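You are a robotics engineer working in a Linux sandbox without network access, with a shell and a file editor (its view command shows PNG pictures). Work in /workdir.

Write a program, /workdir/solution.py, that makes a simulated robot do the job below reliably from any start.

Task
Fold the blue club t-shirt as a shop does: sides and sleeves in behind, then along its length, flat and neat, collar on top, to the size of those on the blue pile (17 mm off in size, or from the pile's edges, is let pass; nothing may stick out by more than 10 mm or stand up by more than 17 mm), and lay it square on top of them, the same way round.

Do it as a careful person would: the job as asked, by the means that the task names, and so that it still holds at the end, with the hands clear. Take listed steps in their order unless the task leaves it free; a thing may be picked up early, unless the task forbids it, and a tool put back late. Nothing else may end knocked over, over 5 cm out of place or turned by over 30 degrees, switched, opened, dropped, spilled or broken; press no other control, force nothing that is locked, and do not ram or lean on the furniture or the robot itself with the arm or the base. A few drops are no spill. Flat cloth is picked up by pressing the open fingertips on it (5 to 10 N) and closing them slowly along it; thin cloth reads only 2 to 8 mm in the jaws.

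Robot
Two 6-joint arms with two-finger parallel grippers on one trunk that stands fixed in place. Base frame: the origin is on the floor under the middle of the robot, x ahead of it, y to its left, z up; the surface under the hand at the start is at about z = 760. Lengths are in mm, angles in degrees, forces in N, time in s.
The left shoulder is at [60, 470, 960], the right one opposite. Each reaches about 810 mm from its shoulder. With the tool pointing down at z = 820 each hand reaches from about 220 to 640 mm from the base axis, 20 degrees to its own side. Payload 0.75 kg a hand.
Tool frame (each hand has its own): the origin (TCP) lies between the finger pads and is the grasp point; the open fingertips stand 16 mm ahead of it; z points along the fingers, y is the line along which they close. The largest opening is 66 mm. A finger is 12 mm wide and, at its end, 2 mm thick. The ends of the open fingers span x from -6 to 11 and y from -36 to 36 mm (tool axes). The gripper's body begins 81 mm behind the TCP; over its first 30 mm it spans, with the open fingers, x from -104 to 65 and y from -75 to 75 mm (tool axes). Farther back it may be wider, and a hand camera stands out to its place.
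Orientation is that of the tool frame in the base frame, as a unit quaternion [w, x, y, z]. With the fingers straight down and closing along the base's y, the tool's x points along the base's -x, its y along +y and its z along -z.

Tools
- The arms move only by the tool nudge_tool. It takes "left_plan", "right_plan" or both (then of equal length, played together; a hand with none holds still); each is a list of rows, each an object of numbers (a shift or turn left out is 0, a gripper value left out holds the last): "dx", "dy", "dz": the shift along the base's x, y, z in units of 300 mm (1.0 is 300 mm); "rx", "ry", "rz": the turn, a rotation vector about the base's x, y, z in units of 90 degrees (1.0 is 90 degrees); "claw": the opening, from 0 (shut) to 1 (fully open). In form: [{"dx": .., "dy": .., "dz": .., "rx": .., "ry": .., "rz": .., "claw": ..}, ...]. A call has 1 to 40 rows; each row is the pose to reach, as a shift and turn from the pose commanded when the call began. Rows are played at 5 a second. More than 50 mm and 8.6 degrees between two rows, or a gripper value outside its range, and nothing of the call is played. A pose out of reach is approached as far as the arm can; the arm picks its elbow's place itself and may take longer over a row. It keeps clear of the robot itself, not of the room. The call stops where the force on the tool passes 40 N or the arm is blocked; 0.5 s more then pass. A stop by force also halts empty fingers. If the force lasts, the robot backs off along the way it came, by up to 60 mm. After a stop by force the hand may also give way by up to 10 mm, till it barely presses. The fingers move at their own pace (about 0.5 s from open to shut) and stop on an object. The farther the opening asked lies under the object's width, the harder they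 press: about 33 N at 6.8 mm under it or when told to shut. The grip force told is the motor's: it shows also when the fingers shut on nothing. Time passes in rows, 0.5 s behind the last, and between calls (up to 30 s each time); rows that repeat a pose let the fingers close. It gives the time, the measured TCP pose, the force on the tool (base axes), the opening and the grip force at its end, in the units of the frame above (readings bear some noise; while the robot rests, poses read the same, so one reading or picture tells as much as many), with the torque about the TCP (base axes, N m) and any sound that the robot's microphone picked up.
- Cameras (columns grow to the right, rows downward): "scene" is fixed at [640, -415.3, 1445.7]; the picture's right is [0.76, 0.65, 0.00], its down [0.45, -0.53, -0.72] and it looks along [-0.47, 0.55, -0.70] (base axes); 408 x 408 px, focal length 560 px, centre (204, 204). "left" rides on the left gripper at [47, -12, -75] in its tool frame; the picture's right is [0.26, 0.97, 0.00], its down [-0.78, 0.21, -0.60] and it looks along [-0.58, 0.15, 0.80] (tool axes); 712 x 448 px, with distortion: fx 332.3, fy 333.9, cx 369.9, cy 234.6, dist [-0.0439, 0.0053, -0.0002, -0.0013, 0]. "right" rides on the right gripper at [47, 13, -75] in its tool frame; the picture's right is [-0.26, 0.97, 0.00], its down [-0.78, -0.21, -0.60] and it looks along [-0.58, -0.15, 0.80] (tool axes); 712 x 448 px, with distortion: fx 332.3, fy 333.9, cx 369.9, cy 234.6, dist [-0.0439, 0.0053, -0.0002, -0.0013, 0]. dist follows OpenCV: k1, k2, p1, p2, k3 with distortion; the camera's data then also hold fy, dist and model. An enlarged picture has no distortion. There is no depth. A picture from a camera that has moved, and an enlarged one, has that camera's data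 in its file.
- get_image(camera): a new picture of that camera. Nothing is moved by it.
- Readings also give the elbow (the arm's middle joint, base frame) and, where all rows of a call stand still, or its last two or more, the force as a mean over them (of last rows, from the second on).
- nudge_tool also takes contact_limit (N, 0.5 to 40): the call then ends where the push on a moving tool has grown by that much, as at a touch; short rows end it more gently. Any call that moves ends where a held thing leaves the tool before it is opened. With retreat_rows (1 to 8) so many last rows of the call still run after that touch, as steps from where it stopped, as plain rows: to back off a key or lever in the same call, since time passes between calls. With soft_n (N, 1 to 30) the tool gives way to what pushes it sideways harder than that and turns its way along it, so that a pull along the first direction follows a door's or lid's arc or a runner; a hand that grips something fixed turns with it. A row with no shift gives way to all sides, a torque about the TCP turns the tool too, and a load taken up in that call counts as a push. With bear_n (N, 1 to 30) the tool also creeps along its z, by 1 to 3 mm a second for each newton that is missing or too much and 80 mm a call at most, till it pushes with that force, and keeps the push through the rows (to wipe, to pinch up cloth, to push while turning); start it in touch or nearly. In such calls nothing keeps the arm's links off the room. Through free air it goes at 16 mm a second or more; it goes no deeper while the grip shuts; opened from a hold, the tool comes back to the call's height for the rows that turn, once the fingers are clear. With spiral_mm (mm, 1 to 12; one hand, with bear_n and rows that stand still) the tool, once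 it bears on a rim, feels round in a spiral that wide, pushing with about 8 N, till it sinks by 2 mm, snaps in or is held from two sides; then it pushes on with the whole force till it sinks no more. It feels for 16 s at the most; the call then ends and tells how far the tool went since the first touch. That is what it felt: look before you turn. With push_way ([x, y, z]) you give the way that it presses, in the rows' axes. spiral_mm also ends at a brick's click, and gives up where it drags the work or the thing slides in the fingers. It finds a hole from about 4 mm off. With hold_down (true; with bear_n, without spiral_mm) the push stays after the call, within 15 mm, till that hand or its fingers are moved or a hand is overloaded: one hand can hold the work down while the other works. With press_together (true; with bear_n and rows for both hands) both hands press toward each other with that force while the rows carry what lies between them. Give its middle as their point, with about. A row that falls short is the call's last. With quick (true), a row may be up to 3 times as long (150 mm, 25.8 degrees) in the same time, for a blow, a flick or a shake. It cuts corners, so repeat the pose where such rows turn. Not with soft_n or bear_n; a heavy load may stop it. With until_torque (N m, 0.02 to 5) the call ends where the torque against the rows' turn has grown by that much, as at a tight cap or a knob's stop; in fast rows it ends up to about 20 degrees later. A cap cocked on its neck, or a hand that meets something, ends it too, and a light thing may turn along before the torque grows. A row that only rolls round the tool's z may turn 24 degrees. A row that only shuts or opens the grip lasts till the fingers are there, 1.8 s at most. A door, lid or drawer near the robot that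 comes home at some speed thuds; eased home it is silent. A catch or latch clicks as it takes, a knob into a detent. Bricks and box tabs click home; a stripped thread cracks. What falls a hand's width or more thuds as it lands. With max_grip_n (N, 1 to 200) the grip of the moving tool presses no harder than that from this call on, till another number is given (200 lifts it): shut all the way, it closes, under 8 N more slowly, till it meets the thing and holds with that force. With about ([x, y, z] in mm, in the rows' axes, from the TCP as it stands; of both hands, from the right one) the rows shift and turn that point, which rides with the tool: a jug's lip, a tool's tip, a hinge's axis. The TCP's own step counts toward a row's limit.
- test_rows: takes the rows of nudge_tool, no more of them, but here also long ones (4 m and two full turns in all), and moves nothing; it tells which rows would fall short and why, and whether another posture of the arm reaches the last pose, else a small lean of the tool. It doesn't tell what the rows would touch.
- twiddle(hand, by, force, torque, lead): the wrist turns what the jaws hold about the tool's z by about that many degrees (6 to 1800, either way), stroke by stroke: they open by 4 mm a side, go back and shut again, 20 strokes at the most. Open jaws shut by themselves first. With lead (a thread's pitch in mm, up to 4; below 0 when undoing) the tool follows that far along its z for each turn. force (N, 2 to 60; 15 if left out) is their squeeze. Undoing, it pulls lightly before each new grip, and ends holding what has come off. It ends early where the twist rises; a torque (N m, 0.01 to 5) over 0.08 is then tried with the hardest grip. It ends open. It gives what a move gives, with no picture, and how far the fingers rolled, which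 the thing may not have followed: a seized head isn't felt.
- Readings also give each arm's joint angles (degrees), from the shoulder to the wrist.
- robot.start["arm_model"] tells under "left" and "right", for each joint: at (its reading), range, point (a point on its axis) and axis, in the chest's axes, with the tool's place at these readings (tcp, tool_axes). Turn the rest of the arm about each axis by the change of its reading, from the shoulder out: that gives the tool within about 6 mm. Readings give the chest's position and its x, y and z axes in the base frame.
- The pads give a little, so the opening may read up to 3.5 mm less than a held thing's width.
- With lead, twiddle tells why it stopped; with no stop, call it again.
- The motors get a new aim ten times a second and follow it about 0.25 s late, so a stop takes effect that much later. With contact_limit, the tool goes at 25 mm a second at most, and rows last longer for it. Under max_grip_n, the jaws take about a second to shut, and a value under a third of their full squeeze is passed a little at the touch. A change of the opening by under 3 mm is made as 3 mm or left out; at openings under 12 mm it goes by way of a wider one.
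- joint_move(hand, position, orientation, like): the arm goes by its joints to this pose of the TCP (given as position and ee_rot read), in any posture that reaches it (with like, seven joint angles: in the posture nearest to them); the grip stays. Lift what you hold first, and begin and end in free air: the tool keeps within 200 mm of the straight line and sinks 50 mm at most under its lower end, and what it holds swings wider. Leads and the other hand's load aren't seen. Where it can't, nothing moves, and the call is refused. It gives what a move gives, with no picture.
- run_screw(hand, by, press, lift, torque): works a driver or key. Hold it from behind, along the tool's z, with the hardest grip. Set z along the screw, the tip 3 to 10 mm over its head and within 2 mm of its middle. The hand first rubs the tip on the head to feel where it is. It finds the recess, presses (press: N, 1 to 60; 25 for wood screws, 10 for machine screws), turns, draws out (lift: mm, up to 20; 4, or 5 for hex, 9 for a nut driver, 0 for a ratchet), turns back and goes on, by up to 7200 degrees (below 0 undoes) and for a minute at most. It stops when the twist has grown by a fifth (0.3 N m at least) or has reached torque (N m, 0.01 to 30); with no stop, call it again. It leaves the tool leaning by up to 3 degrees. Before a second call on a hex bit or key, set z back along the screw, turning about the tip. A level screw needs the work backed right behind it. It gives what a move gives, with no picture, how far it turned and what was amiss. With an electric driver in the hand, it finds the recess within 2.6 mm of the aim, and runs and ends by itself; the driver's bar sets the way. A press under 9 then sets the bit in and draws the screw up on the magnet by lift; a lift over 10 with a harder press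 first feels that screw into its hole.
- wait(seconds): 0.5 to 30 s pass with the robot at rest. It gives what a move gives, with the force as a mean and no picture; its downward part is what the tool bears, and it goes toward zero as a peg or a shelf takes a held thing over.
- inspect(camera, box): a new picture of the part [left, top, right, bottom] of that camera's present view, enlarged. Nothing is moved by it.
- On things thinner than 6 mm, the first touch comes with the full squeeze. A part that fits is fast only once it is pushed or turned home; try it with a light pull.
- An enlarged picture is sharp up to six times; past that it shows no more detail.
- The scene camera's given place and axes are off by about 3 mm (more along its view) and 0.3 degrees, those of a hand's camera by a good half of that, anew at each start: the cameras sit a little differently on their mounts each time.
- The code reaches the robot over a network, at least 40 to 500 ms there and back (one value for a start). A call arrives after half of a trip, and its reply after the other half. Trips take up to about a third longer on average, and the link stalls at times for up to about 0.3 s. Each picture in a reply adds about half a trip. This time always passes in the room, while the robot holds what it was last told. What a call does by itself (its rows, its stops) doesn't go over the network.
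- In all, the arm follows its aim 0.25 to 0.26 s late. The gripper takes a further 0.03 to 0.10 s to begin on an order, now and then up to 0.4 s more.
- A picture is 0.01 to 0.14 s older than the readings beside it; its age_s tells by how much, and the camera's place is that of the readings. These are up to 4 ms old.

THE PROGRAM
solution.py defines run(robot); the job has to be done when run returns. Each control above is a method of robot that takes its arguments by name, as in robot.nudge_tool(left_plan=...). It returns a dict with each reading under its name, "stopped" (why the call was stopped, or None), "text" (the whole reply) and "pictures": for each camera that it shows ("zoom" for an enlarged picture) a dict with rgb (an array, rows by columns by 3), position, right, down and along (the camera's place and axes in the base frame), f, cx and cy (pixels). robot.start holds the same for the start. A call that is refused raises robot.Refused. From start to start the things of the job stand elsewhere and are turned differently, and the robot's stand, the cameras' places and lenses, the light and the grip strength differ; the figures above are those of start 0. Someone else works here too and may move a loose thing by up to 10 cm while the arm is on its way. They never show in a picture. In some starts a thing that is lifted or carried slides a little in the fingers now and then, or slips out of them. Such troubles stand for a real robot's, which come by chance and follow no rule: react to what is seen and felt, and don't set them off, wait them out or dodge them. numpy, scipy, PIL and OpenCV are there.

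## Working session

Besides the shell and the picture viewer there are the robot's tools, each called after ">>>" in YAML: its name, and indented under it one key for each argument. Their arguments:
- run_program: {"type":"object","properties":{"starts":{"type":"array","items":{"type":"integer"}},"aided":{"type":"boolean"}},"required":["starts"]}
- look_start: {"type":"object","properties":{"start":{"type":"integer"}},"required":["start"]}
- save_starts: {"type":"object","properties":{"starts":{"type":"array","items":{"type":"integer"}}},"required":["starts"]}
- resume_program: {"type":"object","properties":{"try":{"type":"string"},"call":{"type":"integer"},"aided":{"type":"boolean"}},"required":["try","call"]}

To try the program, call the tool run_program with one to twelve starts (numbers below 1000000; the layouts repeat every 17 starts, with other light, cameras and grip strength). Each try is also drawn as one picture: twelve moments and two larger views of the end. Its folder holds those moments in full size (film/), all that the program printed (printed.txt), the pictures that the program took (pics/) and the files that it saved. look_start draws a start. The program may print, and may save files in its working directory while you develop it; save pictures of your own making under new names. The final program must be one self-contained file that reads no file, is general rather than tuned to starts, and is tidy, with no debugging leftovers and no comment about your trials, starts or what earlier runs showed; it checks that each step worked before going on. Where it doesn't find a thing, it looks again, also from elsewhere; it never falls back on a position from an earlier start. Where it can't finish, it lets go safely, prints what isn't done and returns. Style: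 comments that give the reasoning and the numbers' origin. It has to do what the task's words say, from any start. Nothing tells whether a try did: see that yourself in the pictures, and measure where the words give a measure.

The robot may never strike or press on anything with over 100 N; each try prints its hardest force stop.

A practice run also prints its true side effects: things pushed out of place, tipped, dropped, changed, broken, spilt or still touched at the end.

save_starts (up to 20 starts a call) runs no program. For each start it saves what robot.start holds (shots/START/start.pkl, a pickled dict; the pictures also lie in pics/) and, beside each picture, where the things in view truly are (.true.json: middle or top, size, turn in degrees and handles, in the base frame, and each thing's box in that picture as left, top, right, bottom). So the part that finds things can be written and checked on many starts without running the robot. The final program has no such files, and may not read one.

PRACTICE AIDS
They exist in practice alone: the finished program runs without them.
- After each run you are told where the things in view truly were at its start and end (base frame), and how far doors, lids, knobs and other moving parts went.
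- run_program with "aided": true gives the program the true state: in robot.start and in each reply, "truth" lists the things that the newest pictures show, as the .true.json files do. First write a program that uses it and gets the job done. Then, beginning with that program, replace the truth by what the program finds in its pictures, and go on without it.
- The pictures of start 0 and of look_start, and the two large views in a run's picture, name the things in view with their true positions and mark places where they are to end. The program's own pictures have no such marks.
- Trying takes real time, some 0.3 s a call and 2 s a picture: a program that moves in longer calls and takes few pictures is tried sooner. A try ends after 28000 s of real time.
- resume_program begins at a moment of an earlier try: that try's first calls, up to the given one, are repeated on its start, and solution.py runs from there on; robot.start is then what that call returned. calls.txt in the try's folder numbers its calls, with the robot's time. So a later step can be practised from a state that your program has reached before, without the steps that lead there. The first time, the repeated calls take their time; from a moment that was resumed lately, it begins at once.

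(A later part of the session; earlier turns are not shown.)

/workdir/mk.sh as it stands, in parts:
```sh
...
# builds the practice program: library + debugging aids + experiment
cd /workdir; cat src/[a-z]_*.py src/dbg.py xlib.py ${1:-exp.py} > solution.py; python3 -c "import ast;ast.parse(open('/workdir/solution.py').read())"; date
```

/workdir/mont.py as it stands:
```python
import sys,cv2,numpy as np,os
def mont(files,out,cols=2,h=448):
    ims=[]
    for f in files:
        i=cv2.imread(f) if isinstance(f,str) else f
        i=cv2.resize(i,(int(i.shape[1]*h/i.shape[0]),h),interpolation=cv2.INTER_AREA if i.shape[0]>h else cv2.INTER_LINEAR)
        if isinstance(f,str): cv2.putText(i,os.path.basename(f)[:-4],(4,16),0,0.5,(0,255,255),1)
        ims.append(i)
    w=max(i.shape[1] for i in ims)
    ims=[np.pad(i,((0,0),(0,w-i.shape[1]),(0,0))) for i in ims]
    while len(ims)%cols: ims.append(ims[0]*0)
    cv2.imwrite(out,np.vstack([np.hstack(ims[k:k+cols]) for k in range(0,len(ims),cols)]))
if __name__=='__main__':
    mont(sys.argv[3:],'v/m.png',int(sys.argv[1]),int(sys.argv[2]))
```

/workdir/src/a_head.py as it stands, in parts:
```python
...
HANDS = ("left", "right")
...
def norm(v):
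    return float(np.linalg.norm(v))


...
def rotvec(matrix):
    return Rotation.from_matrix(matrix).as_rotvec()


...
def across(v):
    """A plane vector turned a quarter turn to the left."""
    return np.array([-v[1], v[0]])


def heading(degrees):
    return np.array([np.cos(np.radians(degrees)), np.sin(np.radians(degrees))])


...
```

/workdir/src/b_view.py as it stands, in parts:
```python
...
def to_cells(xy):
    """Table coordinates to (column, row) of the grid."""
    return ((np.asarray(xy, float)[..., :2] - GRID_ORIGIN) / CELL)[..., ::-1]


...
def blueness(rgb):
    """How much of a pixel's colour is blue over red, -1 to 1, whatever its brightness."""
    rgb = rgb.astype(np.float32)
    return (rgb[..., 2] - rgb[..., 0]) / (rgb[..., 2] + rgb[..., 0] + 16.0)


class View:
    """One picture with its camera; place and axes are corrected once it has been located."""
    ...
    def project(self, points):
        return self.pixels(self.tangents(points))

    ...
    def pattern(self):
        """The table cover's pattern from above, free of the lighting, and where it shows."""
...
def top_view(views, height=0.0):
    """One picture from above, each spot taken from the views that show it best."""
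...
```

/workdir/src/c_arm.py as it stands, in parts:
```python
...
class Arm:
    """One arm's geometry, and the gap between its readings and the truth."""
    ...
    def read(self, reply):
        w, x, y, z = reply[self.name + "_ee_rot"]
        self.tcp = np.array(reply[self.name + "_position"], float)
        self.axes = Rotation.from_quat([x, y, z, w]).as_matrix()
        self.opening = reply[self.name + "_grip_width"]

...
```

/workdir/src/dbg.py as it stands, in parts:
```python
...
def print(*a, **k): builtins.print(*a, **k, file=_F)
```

```bash
cd /workdir && cat > t_lag.py <<'E'
import pickle,sys
src=''.join(open('src/'+f).read() for f in ('a_head.py','b_view.py','c_arm.py')); exec(src)
np.set_printoptions(precision=2,suppress=True,linewidth=170)
st=pickle.load(open('shots/0/start.pkl','rb'))
arms={h:Arm(h,st) for h in HANDS}
def q(a,tcp,ax):
    w=tcp-ax[:,2]*a.hand-a.shoulder; sp=norm(w); r=norm(w[:2])
    c=(a.upper**2-a.fore**2+sp**2)/(2*sp*a.upper); up=np.arctan2(r,w[2])-np.arccos(min(c,1))
    el=np.arccos(np.clip((sp**2-a.upper**2-a.fore**2)/(2*a.upper*a.fore),-1,1))
    return np.degrees([np.arctan2(w[1],w[0]),up,el]),r
for s,h in ((3,'left'),(9,'right')):
    L=pickle.load(open(f'runs/022_start{s}/lag.pkl','rb')); a=arms[h]; last=None
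    for e in L[:44]:
        qa=q(a,*e['rows'][-1][h])[0]; q0=q(a,*e['before'][h])[0]; q1,r=q(a,*e['after'][h])
        print(h[0],len(e['rows']),int(r),'daim',qa-(last if last is not None else q0),'moved',q1-q0,'lag',qa-q1,'rot',np.degrees(rotvec(e['rows'][-1][h][1]@e['after'][h][1].T))); last=qa
E
python3 t_lag.py
```

```text
l 7 414 daim [-37.69  19.99  -2.73] moved [-37.46  19.52  -1.29] lag [-0.24  0.47 -1.44] rot [-0.37 -0.59 -0.55]
l 2 413 daim [ 0.74 -1.7  -0.45] moved [ 0.35 -0.34 -0.67] lag [ 0.16 -0.89 -1.22] rot [-1.07 -1.35  0.09]
l 2 412 daim [-0.16 -0.25  1.71] moved [ 0.04 -0.2   0.34] lag [-0.04 -0.94  0.14] rot [-0.28 -0.57 -0.08]
l 2 411 daim [-0.47  0.11 -0.16] moved [-0.07 -0.1   0.23] lag [-0.45 -0.73 -0.25] rot [-0.47 -0.67 -0.55]
l 8 508 daim [  7.46  21.34 -30.67] moved [  6.65  20.28 -29.47] lag [ 0.37  0.32 -1.45] rot [-0.32 -0.56  0.66]
l 1 508 daim [0. 0. 0.] moved [ 0.04  0.17 -0.27] lag [ 0.33  0.15 -1.18] rot [-0.36 -0.67  0.51]
l 2 507 daim [ 0.01 -1.62  1.6 ] moved [-0.   -0.42  1.14] lag [ 0.34 -1.04 -0.72] rot [-0.66 -0.96  0.51]
l 2 507 daim [-0.05 -0.14 -1.57] moved [ 0.03 -0.03 -0.89] lag [ 0.26 -1.15 -1.4 ] rot [-1.11 -1.65  0.61]
l 2 507 daim [-0.05 -0.13  0.1 ] moved [-0.02 -0.07 -0.02] lag [ 0.24 -1.22 -1.28] rot [-1.13 -1.67  0.57]
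l 23 436 daim [ 10.73 -14.94  25.37] moved [ 10.76 -15.08  23.92] lag [ 0.2  -1.08  0.17] rot [-0.4  -0.93  0.29]
l 2 445 daim [-0.61  3.8  -1.94] moved [-0.01  2.28 -0.69] lag [-0.4   0.44 -1.08] rot [-0.07 -0.42 -0.32]
l 2 450 daim [-0.12  1.89  1.72] moved [-0.36  2.01  0.79] lag [-0.16  0.32 -0.15] rot [ 0.18  0.42 -0.18]
l 2 458 daim [ 0.58  2.09 -1.79] moved [ 0.2   2.01 -0.94] lag [ 0.22  0.4  -1.01] rot [-0.07 -0.38  0.17]
l 3 534 daim [ -4.38  18.51 -23.3 ] moved [ -3.82  18.44 -22.15] lag [-0.34  0.47 -2.16] rot [-0.3  -0.96 -0.4 ]
l 1 534 daim [0. 0. 0.] moved [-0.04  0.04 -0.04] lag [-0.3   0.42 -2.12] rot [-0.27 -0.85 -0.4 ]
l 2 539 daim [ 0.04  1.57 -0.91] moved [-0.    1.55 -1.08] lag [-0.26  0.45 -1.95] rot [-0.21 -0.44 -0.32]
l 2 542 daim [ 0.    1.84 -0.42] moved [ 0.01  1.65 -0.16] lag [-0.28  0.64 -2.21] rot [-0.04 -0.37 -0.32]
l 2 546 daim [ 0.03  2.16 -0.82] moved [ 0.    1.98 -0.67] lag [-0.25  0.82 -2.36] rot [-0.18 -0.52 -0.14]
l 7 549 daim [ 10.29  -2.67 -14.2 ] moved [  9.85  -2.95 -13.49] lag [ 0.19  1.1  -3.07] rot [-0.14 -0.37  0.31]
l 2 549 daim [-0.64 -1.83 -0.05] moved [-0.17 -0.04 -1.  ] lag [-0.27 -0.68 -2.13] rot [-0.61 -1.72 -0.21]
l 2 548 daim [0.06 0.02 1.  ] moved [ 0.   -0.12  0.3 ] lag [-0.21 -0.55 -1.44] rot [-0.12 -0.72 -0.15]
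l 2 549 daim [ 0.09 -0.01  0.52] moved [ 0.    0.16 -0.24] lag [-0.12 -0.72 -0.68] rot [-0.06 -0.83 -0.06]
l 19 496 daim [-20.38 -14.46  21.38] moved [-20.19 -14.24  21.45] lag [-0.31 -0.94 -0.74] rot [-0.4  -0.93 -0.01]
l 1 496 daim [0. 0. 0.] moved [-0.01 -0.02  0.01] lag [-0.31 -0.92 -0.75] rot [-0.4  -0.93 -0.01]
l 2 496 daim [ 0.09  0.   -1.62] moved [ 0.01 -0.04 -1.14] lag [-0.22 -0.88 -1.23] rot [-1.06 -1.41  0.23]
l 2 497 daim [0.02 1.73 1.35] moved [0.03 0.43 1.02] lag [-0.23  0.43 -0.9 ] rot [0.27 0.04 0.25]
l 2 496 daim [-0.   -1.71 -1.39] moved [-0.04 -0.36 -0.84] lag [-0.19 -0.92 -1.46] rot [-1.16 -1.37  0.25]
l 6 383 daim [ 17.75 -22.12  33.27] moved [ 17.41 -22.52  32.21] lag [ 0.15 -0.52 -0.4 ] rot [-0.23 -0.35 -0.11]
l 2 394 daim [-0.7   3.9  -1.72] moved [-0.19  2.59 -0.56] lag [-0.35  0.79 -1.56] rot [-0.08 -0.28 -0.57]
l 2 404 daim [0.04 2.74 0.03] moved [-0.03  2.85 -0.25] lag [-0.28  0.69 -1.28] rot [-0.03 -0.18 -0.38]
l 2 412 daim [ 0.07  2.46 -0.12] moved [-0.03  2.5  -0.24] lag [-0.17  0.64 -1.16] rot [-0.01 -0.27 -0.28]
l 8 478 daim [  7.93  11.31 -20.58] moved [  7.62  11.61 -20.56] lag [ 0.14  0.34 -1.18] rot [ 0.06 -0.65  0.06]
l 1 478 daim [0. 0. 0.] moved [-0.    0.06 -0.1 ] lag [ 0.14  0.27 -1.07] rot [ 0.06 -0.65  0.06]
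l 2 484 daim [0.02 2.14 0.09] moved [0.01 1.98 0.05] lag [ 0.15  0.43 -1.03] rot [0.14 0.   0.22]
l 2 489 daim [-0.03  1.81  0.05] moved [-0.    1.82  0.01] lag [ 0.12  0.43 -1.  ] rot [0.07 0.03 0.19]
l 2 496 daim [-0.07  2.1  -1.26] moved [-0.06  2.15 -1.  ] lag [ 0.11  0.38 -1.25] rot [-0.11 -0.47  0.13]
l 19 560 daim [-10.21  15.93 -38.6 ] moved [ -9.92  15.2  -36.78] lag [-0.18  1.11 -3.07] rot [-0.17 -0.5  -0.47]
l 2 560 daim [ 0.65 -1.91  1.94] moved [0.12 0.1  0.41] lag [ 0.34 -0.9  -1.53] rot [-0.54 -1.1   0.18]
l 2 558 daim [ 0.06 -0.1  -2.34] moved [ 0.12 -0.15 -2.79] lag [ 0.29 -0.85 -1.09] rot [-0.71 -1.54  0.24]
l 2 561 daim [-0.04  1.99  1.26] moved [0.03 0.64 1.26] lag [ 0.22  0.5  -1.08] rot [0.16 0.   0.21]
l 2 561 daim [-3.1   0.84 -4.28] moved [-2.62  0.5  -2.71] lag [-0.26  0.84 -2.65] rot [-0.25 -0.83 -0.32]
l 1 561 daim [0. 0. 0.] moved [ 0.03 -0.   -0.04] lag [-0.29  0.84 -2.6 ] rot [-0.11 -0.75 -0.31]
l 2 562 daim [ 0.14 -1.47  1.36] moved [-0.02  0.1  -0.23] lag [-0.13 -0.73 -1.02] rot [-0.45 -1.09 -0.21]
l 2 561 daim [ 0.11 -0.25  0.11] moved [ 0.   -0.38  0.74] lag [-0.02 -0.6  -1.65] rot [-0.52 -1.21 -0.1 ]
r 7 510 daim [-31.73  25.77 -25.15] moved [-31.87  25.27 -23.57] lag [ 0.14  0.51 -1.58] rot [-0.34 -0.75  0.57]
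r 2 511 daim [ 0.41 -1.78 -0.42] moved [-0.03  0.2  -1.73] lag [ 0.58 -1.48 -0.27] rot [-0.42 -2.35  0.62]
r 2 510 daim [ 0.01 -0.27  0.74] moved [-0.01 -0.14 -0.08] lag [ 0.59 -1.6   0.55] rot [-0.44 -1.99  0.62]
r 2 510 daim [0.05 0.09 0.3 ] moved [ 0.01 -0.15  0.48] lag [ 0.63 -1.36  0.37] rot [-0.6  -1.4   0.67]
r 10 449 daim [11.76 -8.61 34.76] moved [11.54 -8.93 34.86] lag [ 0.85 -1.05  0.27] rot [-0.2  -1.64  0.26]
r 1 448 daim [0. 0. 0.] moved [ 0.   -0.24  0.32] lag [ 0.85 -0.81 -0.05] rot [-0.41 -1.33  0.26]
r 2 451 daim [-0.82  1.83 -1.95] moved [ 0.03  0.55 -1.07] lag [-0.    0.47 -0.93] rot [-0.27 -1.17 -0.55]
r 2 449 daim [-0.11  0.04  1.69] moved [-0.18 -0.01  1.14] lag [ 0.07  0.52 -0.39] rot [-0.87 -0.18 -0.4 ]
r 2 448 daim [ 0.06 -1.74 -1.21] moved [-0.24 -0.55 -0.2 ] lag [ 0.37 -0.67 -1.4 ] rot [-0.   -2.32 -0.02]
r 26 554 daim [ -0.41  24.63 -55.37] moved [ -0.03  23.01 -54.32] lag [-0.01  0.95 -2.45] rot [-0.68 -0.96 -0.54]
r 2 560 daim [-0.59  1.31  0.34] moved [-0.58  1.97 -1.44] lag [-0.01  0.29 -0.68] rot [-0.69 -0.75 -0.52]
r 2 567 daim [0.03 2.29 0.23] moved [-0.04  2.18  0.48] lag [ 0.06  0.4  -0.94] rot [-0.74 -0.77 -0.26]
r 2 572 daim [ 0.05  1.62 -1.75] moved [-0.04  1.84 -1.88] lag [ 0.16  0.18 -0.81] rot [-0.68 -0.95 -0.32]
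r 5 494 daim [-18.09 -25.51  29.11] moved [-18.34 -23.9   27.62] lag [ 0.41 -1.42  0.68] rot [-0.9  -1.27  0.18]
r 1 494 daim [0. 0. 0.] moved [ 0.01  0.03 -0.01] lag [ 0.4  -1.45  0.69] rot [-0.89 -1.38  0.18]
r 2 500 daim [0.39 3.14 0.26] moved [0.02 1.56 0.55] lag [0.77 0.13 0.41] rot [-1.08 -0.09  0.54]
r 2 506 daim [ 0.19  1.74 -1.56] moved [ 0.24  1.56 -0.39] lag [ 0.72  0.31 -0.76] rot [-0.8  -0.91  0.5 ]
r 2 513 daim [0.01 1.91 0.09] moved [ 0.03  1.95 -0.07] lag [ 0.7   0.27 -0.6 ] rot [-0.78 -0.73  0.49]
r 10 434 daim [  3.99 -14.17  34.08] moved [  3.81 -12.89  33.12] lag [ 0.88 -1.01  0.35] rot [-0.64 -1.57  0.6 ]
r 2 436 daim [-0.07  1.91 -2.07] moved [ 0.    0.31 -0.66] lag [ 0.81  0.6  -1.06] rot [-0.82 -0.96  0.43]
r 2 436 daim [-0.06  0.23  0.2 ] moved [0.01 0.1  0.07] lag [ 0.74  0.73 -0.93] rot [-1.07 -0.33  0.25]
r 2 435 daim [-0.1  -0.04  1.9 ] moved [0.02 0.25 1.05] lag [ 0.62  0.43 -0.08] rot [-1.1  -0.11  0.15]
r 21 572 daim [ 17.19  30.77 -55.86] moved [ 17.13  30.79 -54.46] lag [ 0.68  0.41 -1.49] rot [-0.33 -1.42  0.88]
r 1 573 daim [0. 0. 0.] moved [ 0.01  0.16 -0.36] lag [ 0.67  0.25 -1.12] rot [-0.33 -1.42  0.77]
r 2 573 daim [-0.01 -1.18 -0.39] moved [ 0.06 -0.02 -0.03] lag [ 0.6  -0.9  -1.48] rot [ 0.27 -2.19  0.53]
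r 2 571 daim [-0.04 -0.49  1.62] moved [-0.04 -0.57  1.64] lag [ 0.6  -0.83 -1.49] rot [-0.03 -1.79  0.35]
r 2 571 daim [-0.02 -0.21 -1.19] moved [ 0.03  0.08 -1.41] lag [ 0.55 -1.12 -1.27] rot [ 0.42 -2.5   0.33]
r 5 418 daim [  5.76 -37.8   53.11] moved [  5.34 -37.99  51.45] lag [ 0.97 -0.93  0.39] rot [-0.33 -1.27  0.14]
r 2 428 daim [ 0.14  4.09 -1.82] moved [ 0.26  2.66 -0.54] lag [ 0.85  0.5  -0.89] rot [-0.4  -1.16  0.43]
r 2 435 daim [-0.09  2.24  0.01] moved [-0.01  2.09 -0.14] lag [ 0.78  0.64 -0.75] rot [-0.68 -0.8   0.35]
r 2 441 daim [-0.08  2.32 -0.14] moved [ 0.01  2.2  -0.01] lag [ 0.69  0.77 -0.87] rot [-0.74 -0.66  0.23]
r 17 548 daim [ -8.76  22.71 -38.52] moved [ -8.19  23.11 -38.12] lag [ 0.12  0.36 -1.28] rot [-0.3  -1.3  -0.52]
r 1 548 daim [0. 0. 0.] moved [-0.01  0.08 -0.19] lag [ 0.13  0.27 -1.09] rot [-0.3  -1.3  -0.52]
r 2 553 daim [ 0.07  1.91 -0.64] moved [-0.01  1.79 -0.37] lag [ 0.22  0.4  -1.36] rot [-0.44 -1.23 -0.43]
r 2 556 daim [ 0.06  1.81 -0.53] moved [-0.05  1.44  0.09] lag [ 0.32  0.78 -1.98] rot [-0.73 -0.94 -0.25]
r 2 560 daim [ 0.06  1.87 -0.77] moved [-0.02  1.87 -0.7 ] lag [ 0.4   0.77 -2.06] rot [-0.7  -1.23 -0.07]
r 23 350 daim [ -3.68 -49.41  57.92] moved [ -3.48 -47.96  55.21] lag [ 0.2  -0.68  0.65] rot [-0.59 -0.92 -0.36]
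r 2 352 daim [-0.15  1.95 -0.02] moved [-0.31  0.48  0.4 ] lag [0.36 0.8  0.24] rot [-1.11 -0.04 -0.13]
r 2 356 daim [ 0.1   0.45 -1.63] moved [-0.01  0.75 -0.85] lag [ 0.47  0.5  -0.54] rot [-0.72 -1.13 -0.02]
r 2 353 daim [ 0.06 -1.54  1.53] moved [ 0.06 -0.45  0.46] lag [ 0.47 -0.59  0.53] rot [-0.74 -1.02  0.02]
r 5 457 daim [ 25.11  23.26 -21.38] moved [ 24.93  22.26 -19.89] lag [ 0.64  0.41 -0.96] rot [-0.2  -1.16  0.54]
r 1 458 daim [0. 0. 0.] moved [ 0.    0.06 -0.12] lag [ 0.64  0.35 -0.85] rot [-0.2  -1.16  0.54]
r 2 457 daim [-0.05 -1.35  1.2 ] moved [ 0.01 -0.12  0.31] lag [ 0.59 -0.88  0.04] rot [ 0.12 -1.48  0.48]
r 2 457 daim [-0.09  0.03 -0.12] moved [-0.02 -0.01  0.02] lag [ 0.52 -0.84 -0.1 ] rot [ 0.24 -1.64  0.29]
```

```bash
cd /workdir && sed -i 's/^PLAY = .*/PLAY = np.radians([0.27, 0.62, 0.55])/' src/c_arm.py && cat > off.py <<'E'
# offline helpers
import pickle,sys,glob,time,os
exec(''.join(open(f).read() for f in sorted(glob.glob('src/[a-z]_*.py'))))
from mont import mont
np.set_printoptions(precision=1,suppress=True,linewidth=170)
def load(path):
    vs,truth,extra=pickle.load(open(path,'rb')); out=[]
    for d in vs: v=View.__new__(View); v.__dict__.update(d); out.append(v)
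    return out,truth,extra
def firsts():
    d={}
    for f in sorted(glob.glob('runs/02[01]_start*/first.views')): d[int(f.split('start')[1].split('/')[0])]=f
    return dict(sorted(d.items()))
def show(im,box=(200,800,-600,650),marks=(),lines=(),label=''):
    im=np.ascontiguousarray(im[...,::-1]) if im.ndim==3 else cv2.cvtColor(np.uint8(im*255 if im.dtype!=np.uint8 else im),cv2.COLOR_GRAY2BGR)
    cols=[(0,255,0),(0,255,255),(255,0,255),(255,255,0),(255,255,255)]
    for k,l in enumerate(lines): cv2.polylines(im,[np.int32(np.round(to_cells(np.array(l))))],True,cols[(k+1)%5],1)
    for k,p in enumerate(marks): cv2.circle(im,tuple(np.int32(np.round(to_cells(p)))),3,cols[k%5],-1)
    (c0,r0),(c1,r1)=np.int32(to_cells(np.array([[box[0],box[2]],[box[1],box[3]]])))
    im=np.ascontiguousarray(im[r0:r1,c0:c1][::-1,::-1]); cv2.putText(im,label,(4,14),0,0.5,(0,255,255),1); return im
E
cat > t1.py <<'E'
exec(open('off.py').read())
ims=[]
for s,f in firsts().items():
    if s not in (0,2,4,7,11,13,14,15): continue
    vs,tr,ex=load(f)
    im,seen=top_view(vs[3:],20); ims.append(show(im,(170,900,-620,680),label=str(s)))
mont(ims,'v/m.png',2,400)
E
python3 t1.py
```

```text
(no output)
```

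View /workdir/v/m.png

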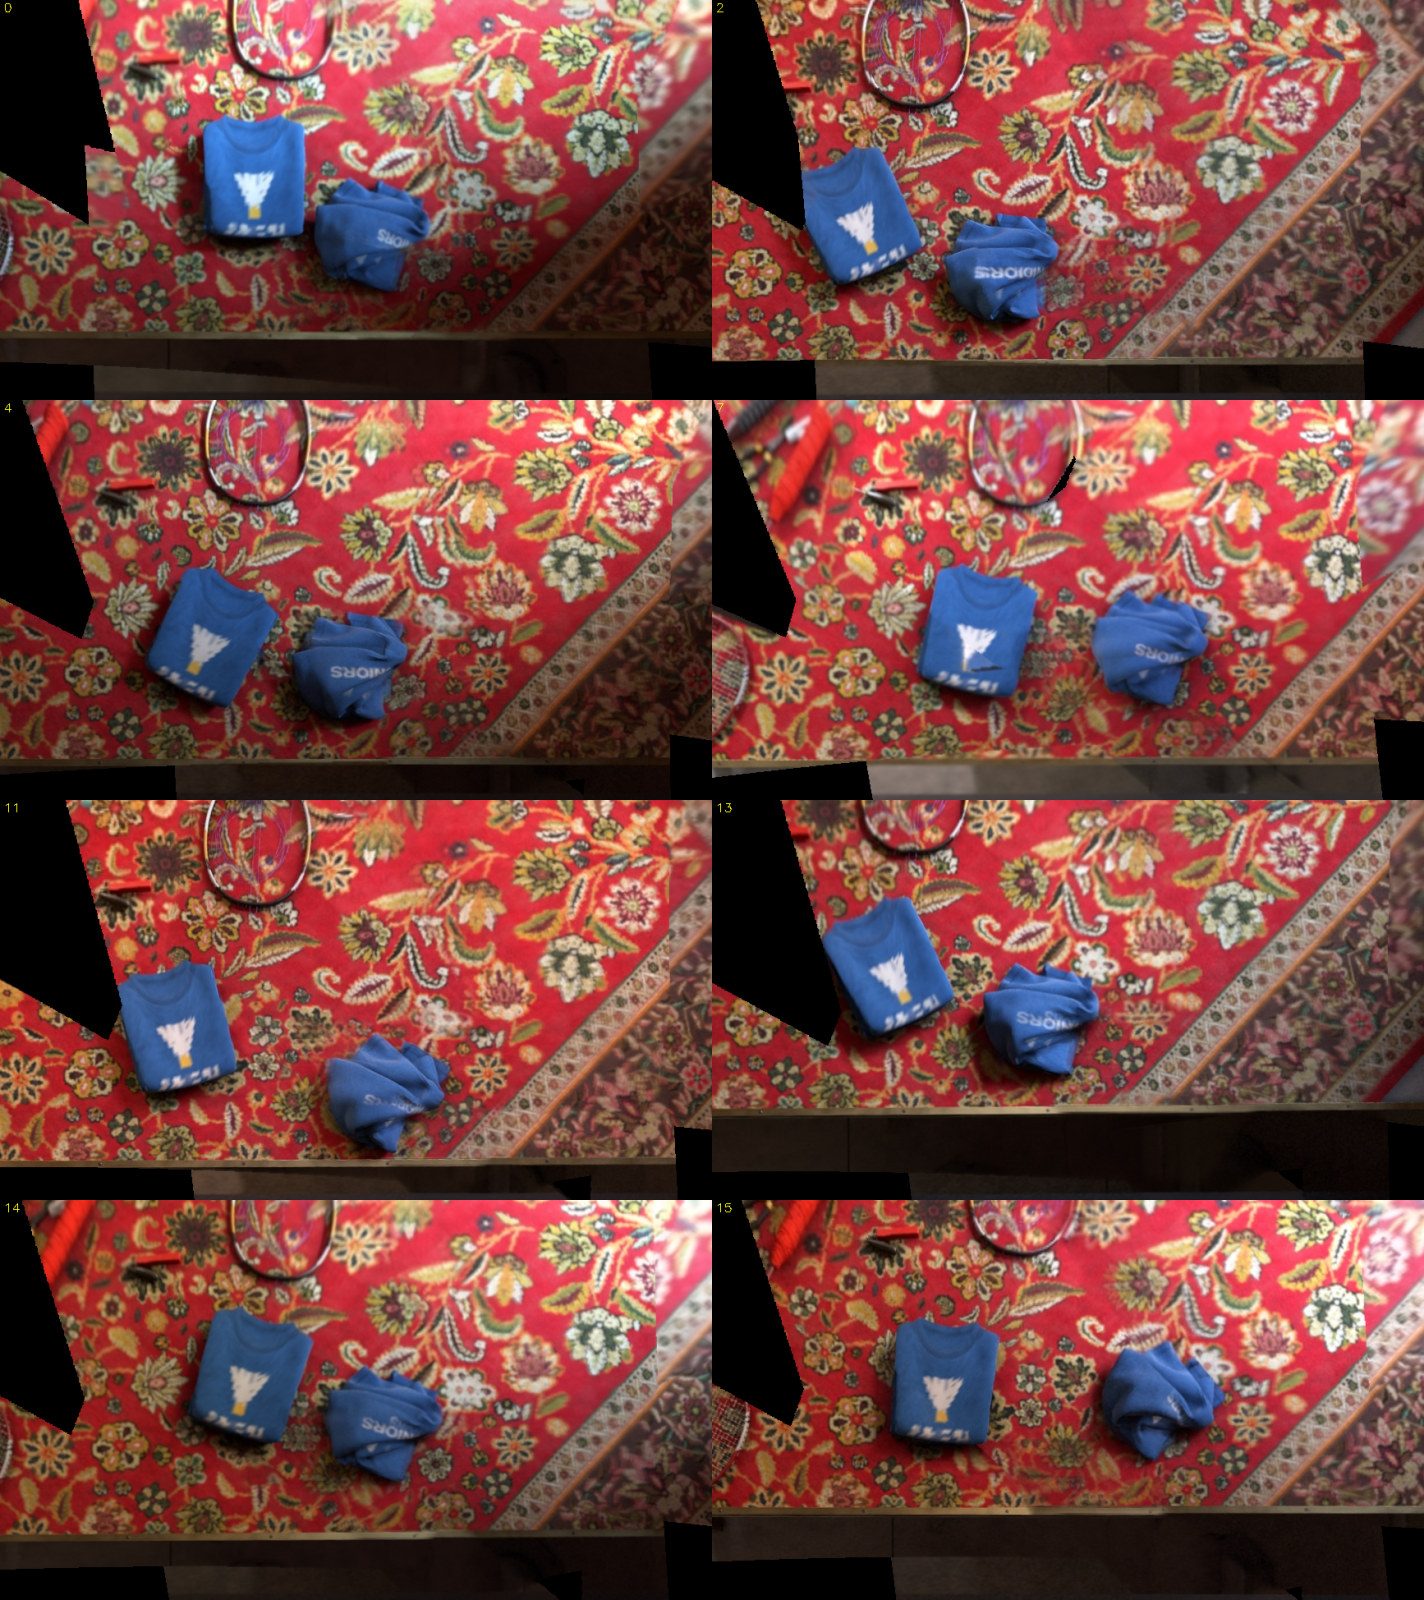

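```bash
cd /workdir && cat > t1.py <<'E'
exec(open('off.py').read())
ims=[]
for s,r in ((0,'021'),(12,'021'),(9,'020')):
    vs,tr,ex=load(f'runs/{r}_start{s}/pile.views')
    T=sorted([t for t in tr if t['name'].startswith('folded')],key=lambda t:-t['centre'][2])
    if s==0: print(T)
    rects=[[np.array(t['centre'][:2])+heading(t['yaw']+90)*114.5*a+across(heading(t['yaw']+90))*94.5*b for a,b in ((1,1),(1,-1),(-1,-1),(-1,1))] for t in T]
    c=T[0]['centre']
    for v in vs:
        im,seen=top_view([v],35); ims.append(show(im,(c[0]-170,c[0]+170,c[1]-170,c[1]+170),lines=rects[:1],marks=[v.place],label=str(s)))
    ims.append(vs[1].rgb[:,130:578,::-1])
mont(ims,'v/m.png',3,450)
E
python3 t1.py
```

```text
[{'name': 'folded club t-shirt', 'centre': [572.0, 216.0, 791.0], 'size': [189.0, 229.0, 21.0], 'yaw': -89.0, 'tilt': 0, 'foot_top_z': [781.0, 802.0]}, {'name': 'folded club t-shirt', 'centre': [582.0, 219.0, 770.0], 'size': [189.0, 229.0, 21.0], 'yaw': -92.0, 'tilt': 0, 'foot_top_z': [758.0, 782.0]}]
```

View /workdir/v/m.png

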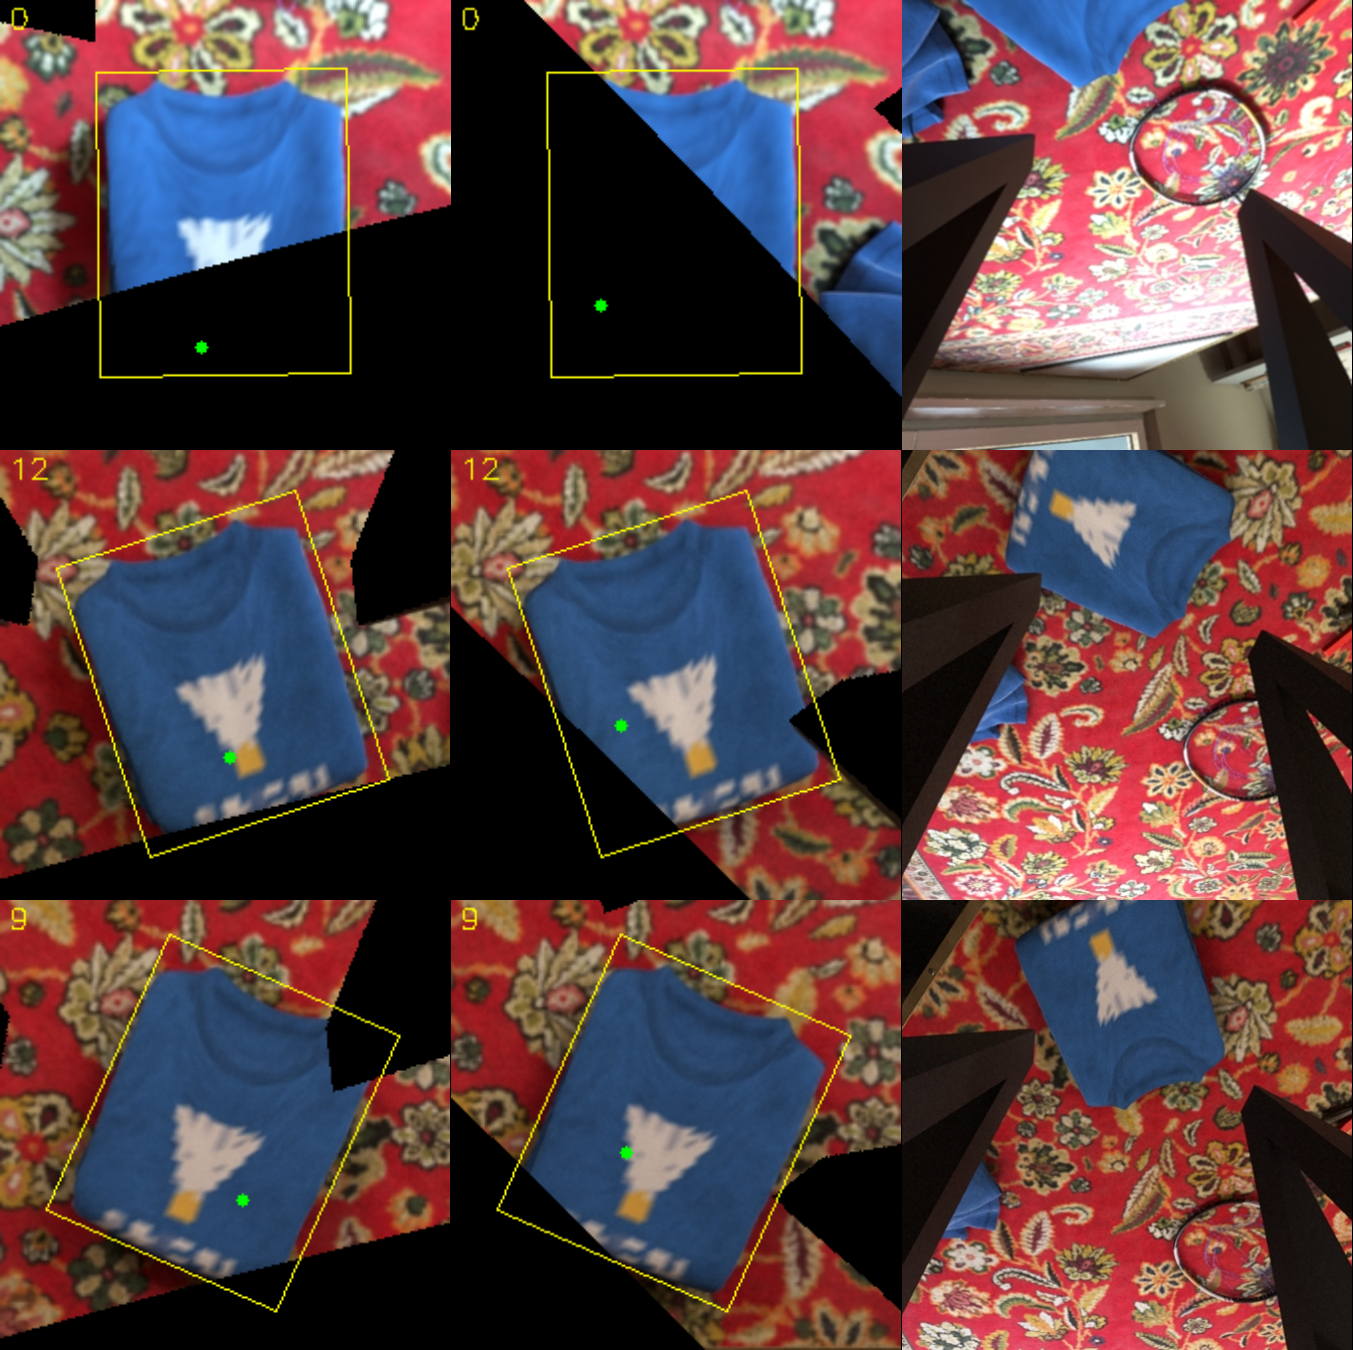

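```bash
cd /workdir && cat > t1.py <<'E'
exec(open('off.py').read())
A,B=np.meshgrid(np.arange(140,-141,-1.),np.arange(120,-121,-1.),indexing='ij')
ims=[]
for H in (25,33,41):
    acc=np.zeros(A.shape); w=np.zeros(A.shape); col=np.zeros(A.shape+(3,))
    rep=[]
    for f in sorted(glob.glob('runs/02[01]_start*/pile.views')):
        vs,tr,ex=load(f); t=sorted([t for t in tr if t['name'].startswith('folded')],key=lambda t:-t['centre'][2])[0]
        c=np.array(t['centre'][:2]); u=heading(t['yaw']+90); P=c+A[...,None]*u+B[...,None]*across(u)
        for v in vs:
            uv=v.project(np.dstack([P,np.full(A.shape,760.+H)])).astype(np.float32)
            im=cv2.remap(v.rgb,uv,None,cv2.INTER_LINEAR); s=cv2.remap(v.clear*255,uv,None,cv2.INTER_LINEAR)>250
            b=blueness(im)>0.15; acc+=b*s; w+=s; col+=im*s[...,None]
            def edge(m,sn,ax):
                k=np.flatnonzero(m.mean(0)>0.5) if len(m) else []
                return (ax[k[0]] if sn[:,max(k[0]-4,0)].all() else np.nan, ax[k[-1]] if sn[:,min(k[-1]+4,len(ax)-1)].all() else np.nan) if len(k) else (np.nan,np.nan)
            rep.append(edge(b[70:90],s[70:90],B[0])+edge(b[200:220],s[200:220],B[0])+edge(b[:,60:72].T,s[:,60:72].T,A[:,0])+edge(b[:,168:180].T,s[:,168:180].T,A[:,0]))
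    print(H,np.nanmedian(rep,0),np.nanstd(rep,0))
    ims+=[np.uint8(np.dstack([acc/(w+1e-9)*255]*3))]
ims.append(np.uint8(col/(w[...,None]+1e-9))[...,::-1])
mont(ims,'v/m.png',4,420)
E
python3 t1.py
```

```text
25 [  91.5  -91.    88.5  -89.   107.5 -105.   105.   -94. ] [ 5.5  4.2  7.4 33.8  4.5  5.7  2.1  7.8]
33 [  90.   -88.5   86.5  -87.   103.  -104.   101.   -99. ] [ 5.2  4.   7.4 32.8  4.2  4.1  2.4  7.9]
41 [  88.5  -86.    85.   -86.5   98.5 -104.    96.  -104. ] [ 5.1  3.8  7.2 32.8  4.4  1.5  2.8  7.1]
```

View /workdir/v/m.png

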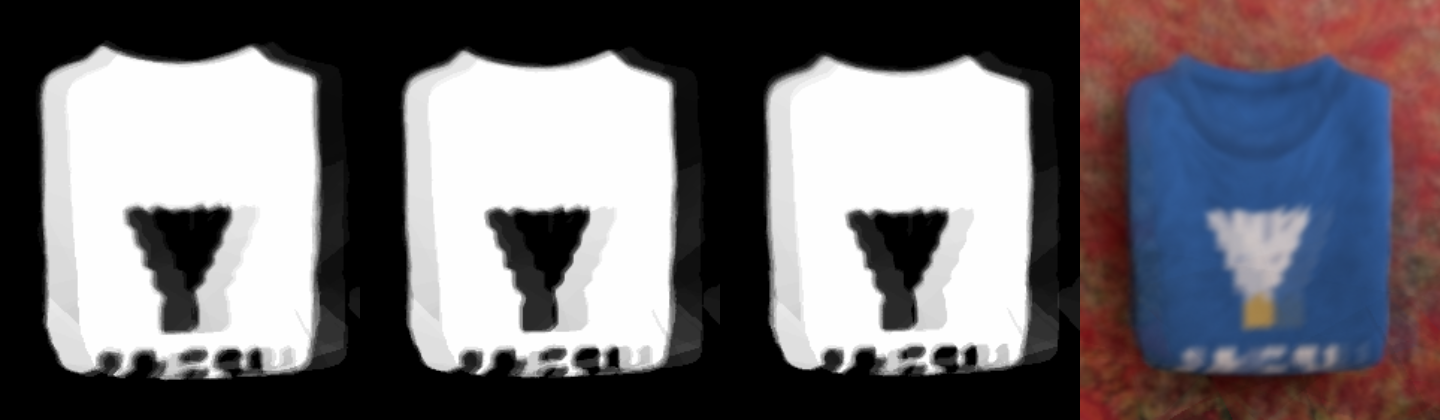

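```bash
cd /workdir && cat > t1.py <<'E'
exec(open('off.py').read())
A,B=np.meshgrid(np.arange(140,-141,-1.),np.arange(120,-121,-1.),indexing='ij')
H=38
for f in sorted(glob.glob('runs/02[01]_start*/pile.views')):
    vs,tr,ex=load(f); t=sorted([t for t in tr if t['name'].startswith('folded')],key=lambda t:-t['centre'][2])[0]
    v0=load(f.replace('pile','first'))[0]
    c=np.array(t['centre'][:2]); u=heading(t['yaw']+90); P=c+A[...,None]*u+B[...,None]*across(u)
    out=[]
    for v in v0[:1]+v0[5:6]+vs:
        uv=v.project(np.dstack([P,np.full(A.shape,760.+H)])).astype(np.float32)
        im=cv2.remap(v.rgb,uv,None,cv2.INTER_LINEAR); s=cv2.remap(v.clear*255,uv,None,cv2.INTER_LINEAR)>250
        m=(blueness(im)<0.15)&(abs(B)<65)&(A<30)&(A>-82)
        out.append(np.array([A[m].mean(),B[m].mean()]) if s[(abs(B)<50)&(A<20)&(A>-82)].all() else None)
    print(f[5:16],out,'scene moved',v0[0].place-v0[0].told_place,np.degrees(rotvec(v0[0].axes@v0[0].told_axes.T)),[ (v.place-v.told_place).round() for v in vs])
E
python3 t1.py | sed 's/array//g'
```

```text
020_start1/ [None, ([-32.5,   0.6]), ([-31.9,   0.2]), ([-31.3,   0.2])] scene moved [-1.4  0.3 -0.3] [0. 0. 0.] [([1., 1., 1.]), ([ 6., -1.,  3.])]
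020_start3/ [None, ([-42. , -17.2]), ([-32. , -17.5]), ([-31.5, -18.1])] scene moved [0. 0. 0.] [0. 0. 0.] [([0., 0., 0.]), ([0., 0., 0.])]
020_start6/ [None, ([-32.5,   0. ]), ([-32. ,   0.1]), ([-31.4,   0.3])] scene moved [ 0.5 -0.   0.3] [-0.2  0.  -0. ] [([-4., -1., -1.]), ([-3., -1., -0.])]
020_start9/ [None, ([-32.2,   1. ]), ([-31.4,   1.2]), ([-31.4,   1.6])] scene moved [-0.5  0.2 -0.4] [ 0.1 -0.1  0.1] [([ 1., -1., -1.]), ([ 2., -3.,  1.])]
021_start0/ [None, ([-32.6,  -0.1]), None, None] scene moved [-1.3  0.3 -0.7] [-0.  -0.1  0.1] [([-1.,  7.,  2.]), ([ 3.,  7., -2.])]
021_start12 [([-28.4,  -1.1]), ([-31.3,   3.4]), ([-30.2,   2.6]), None] scene moved [-0.1 -1.4 -0.8] [ 0.3 -0.1  0.1] [([ 0.,  5., -2.]), ([-1.,  3., -5.])]
021_start13 [([-31.2,  -2.3]), ([-33.4,   0.9]), None, None] scene moved [ 0.2 -1.1 -0.8] [-0.1  0.1  0.1] [([-1., 10.,  1.]), ([ 0., 10., -7.])]
021_start14 [None, ([-31.6,   0.1]), None, None] scene moved [-0.3 -0.3 -0.2] [-0.  0.  0.] [([-1., -3., -2.]), ([-0., -2.,  2.])]
021_start15 [None, ([-33. ,   2.6]), None, None] scene moved [ 0.7  0.3 -0.2] [ 0.  -0.3 -0.2] [([-4., -5., -4.]), ([-5., -5., -2.])]
021_start16 [None, ([-34.7,  -0.3]), None, None] scene moved [ 1.3  0.8 -0.4] [-0.1 -0.   0. ] [([-4., -5., -8.]), ([-4., -8., -5.])]
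021_start7/ [None, None, None, None] scene moved [-0.4  1.2  0.6] [-0.2 -0.1 -0.2] [([ 3., -6., -2.]), ([-3., -7., -2.])]
```

```bash
cd /workdir && grep -h '^map' runs/02[01]_*/log.txt | sed 's/np\.//g'; cat > t1.py <<'E'
exec(open('off.py').read())
vs,tr,ex=load('runs/020_start3/first.views')
ims=[]
for v in vs[1:]:
    ims.append(v.rgb[...,::-1])
for v in vs[3:6]:
    p,s,c=v.pattern(); ims.append(show(np.uint8(np.clip(128+p*200,0,255)*s),(170,900,-620,680)))
    print(p[s].std())
mont(ims,'v/m.png',3,300)
E
python3 t1.py
```

```text
map 10.761996044 [True_, True_, True_, True_, True_, True_, True_]
map 9.712017627 [True_, True_, True_, True_, True_, True_, True_]
map 10.069232443999999 [True_, True_, True_, True_, True_, True_, True_]
map 9.700979456 [True_, True_, True_, True_, True_, True_, True_]
map 9.271490762 [True_, True_, True_, True_, True_, True_, True_]
map 7.207374062 [False_, False_, False_, False_, False_, False_, False_]
map 10.271052853 [True_, True_, True_, True_, True_, True_, True_]
map 10.11325957 [True_, True_, True_, True_, True_, True_, True_]
map 9.960099421999999 [True_, True_, True_, True_, True_, True_, True_]
map 9.670234236999999 [True_, True_, True_, True_, True_, True_, True_]
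map 9.813758341 [True_, True_, True_, True_, True_, True_, True_]
map 9.521418598 [True_, True_, True_, True_, True_, True_, True_]
map 12.720702363 [True_, True_, True_, True_, True_, True_, True_]
map 11.224073829 [True_, True_, True_, True_, True_, True_, True_]
map 12.215838522 [True_, True_, True_, True_, True_, True_, True_]
map 11.686110794 [True_, True_, True_, True_, True_, True_, True_]
map 11.089205885 [True_, True_, True_, True_, True_, True_, True_]
map 11.999848171 [True_, True_, True_, True_, True_, True_, True_]
map 8.774798618 [True_, True_, True_, True_, True_, True_, True_]
0.21418856
0.17583609
0.24000168
```

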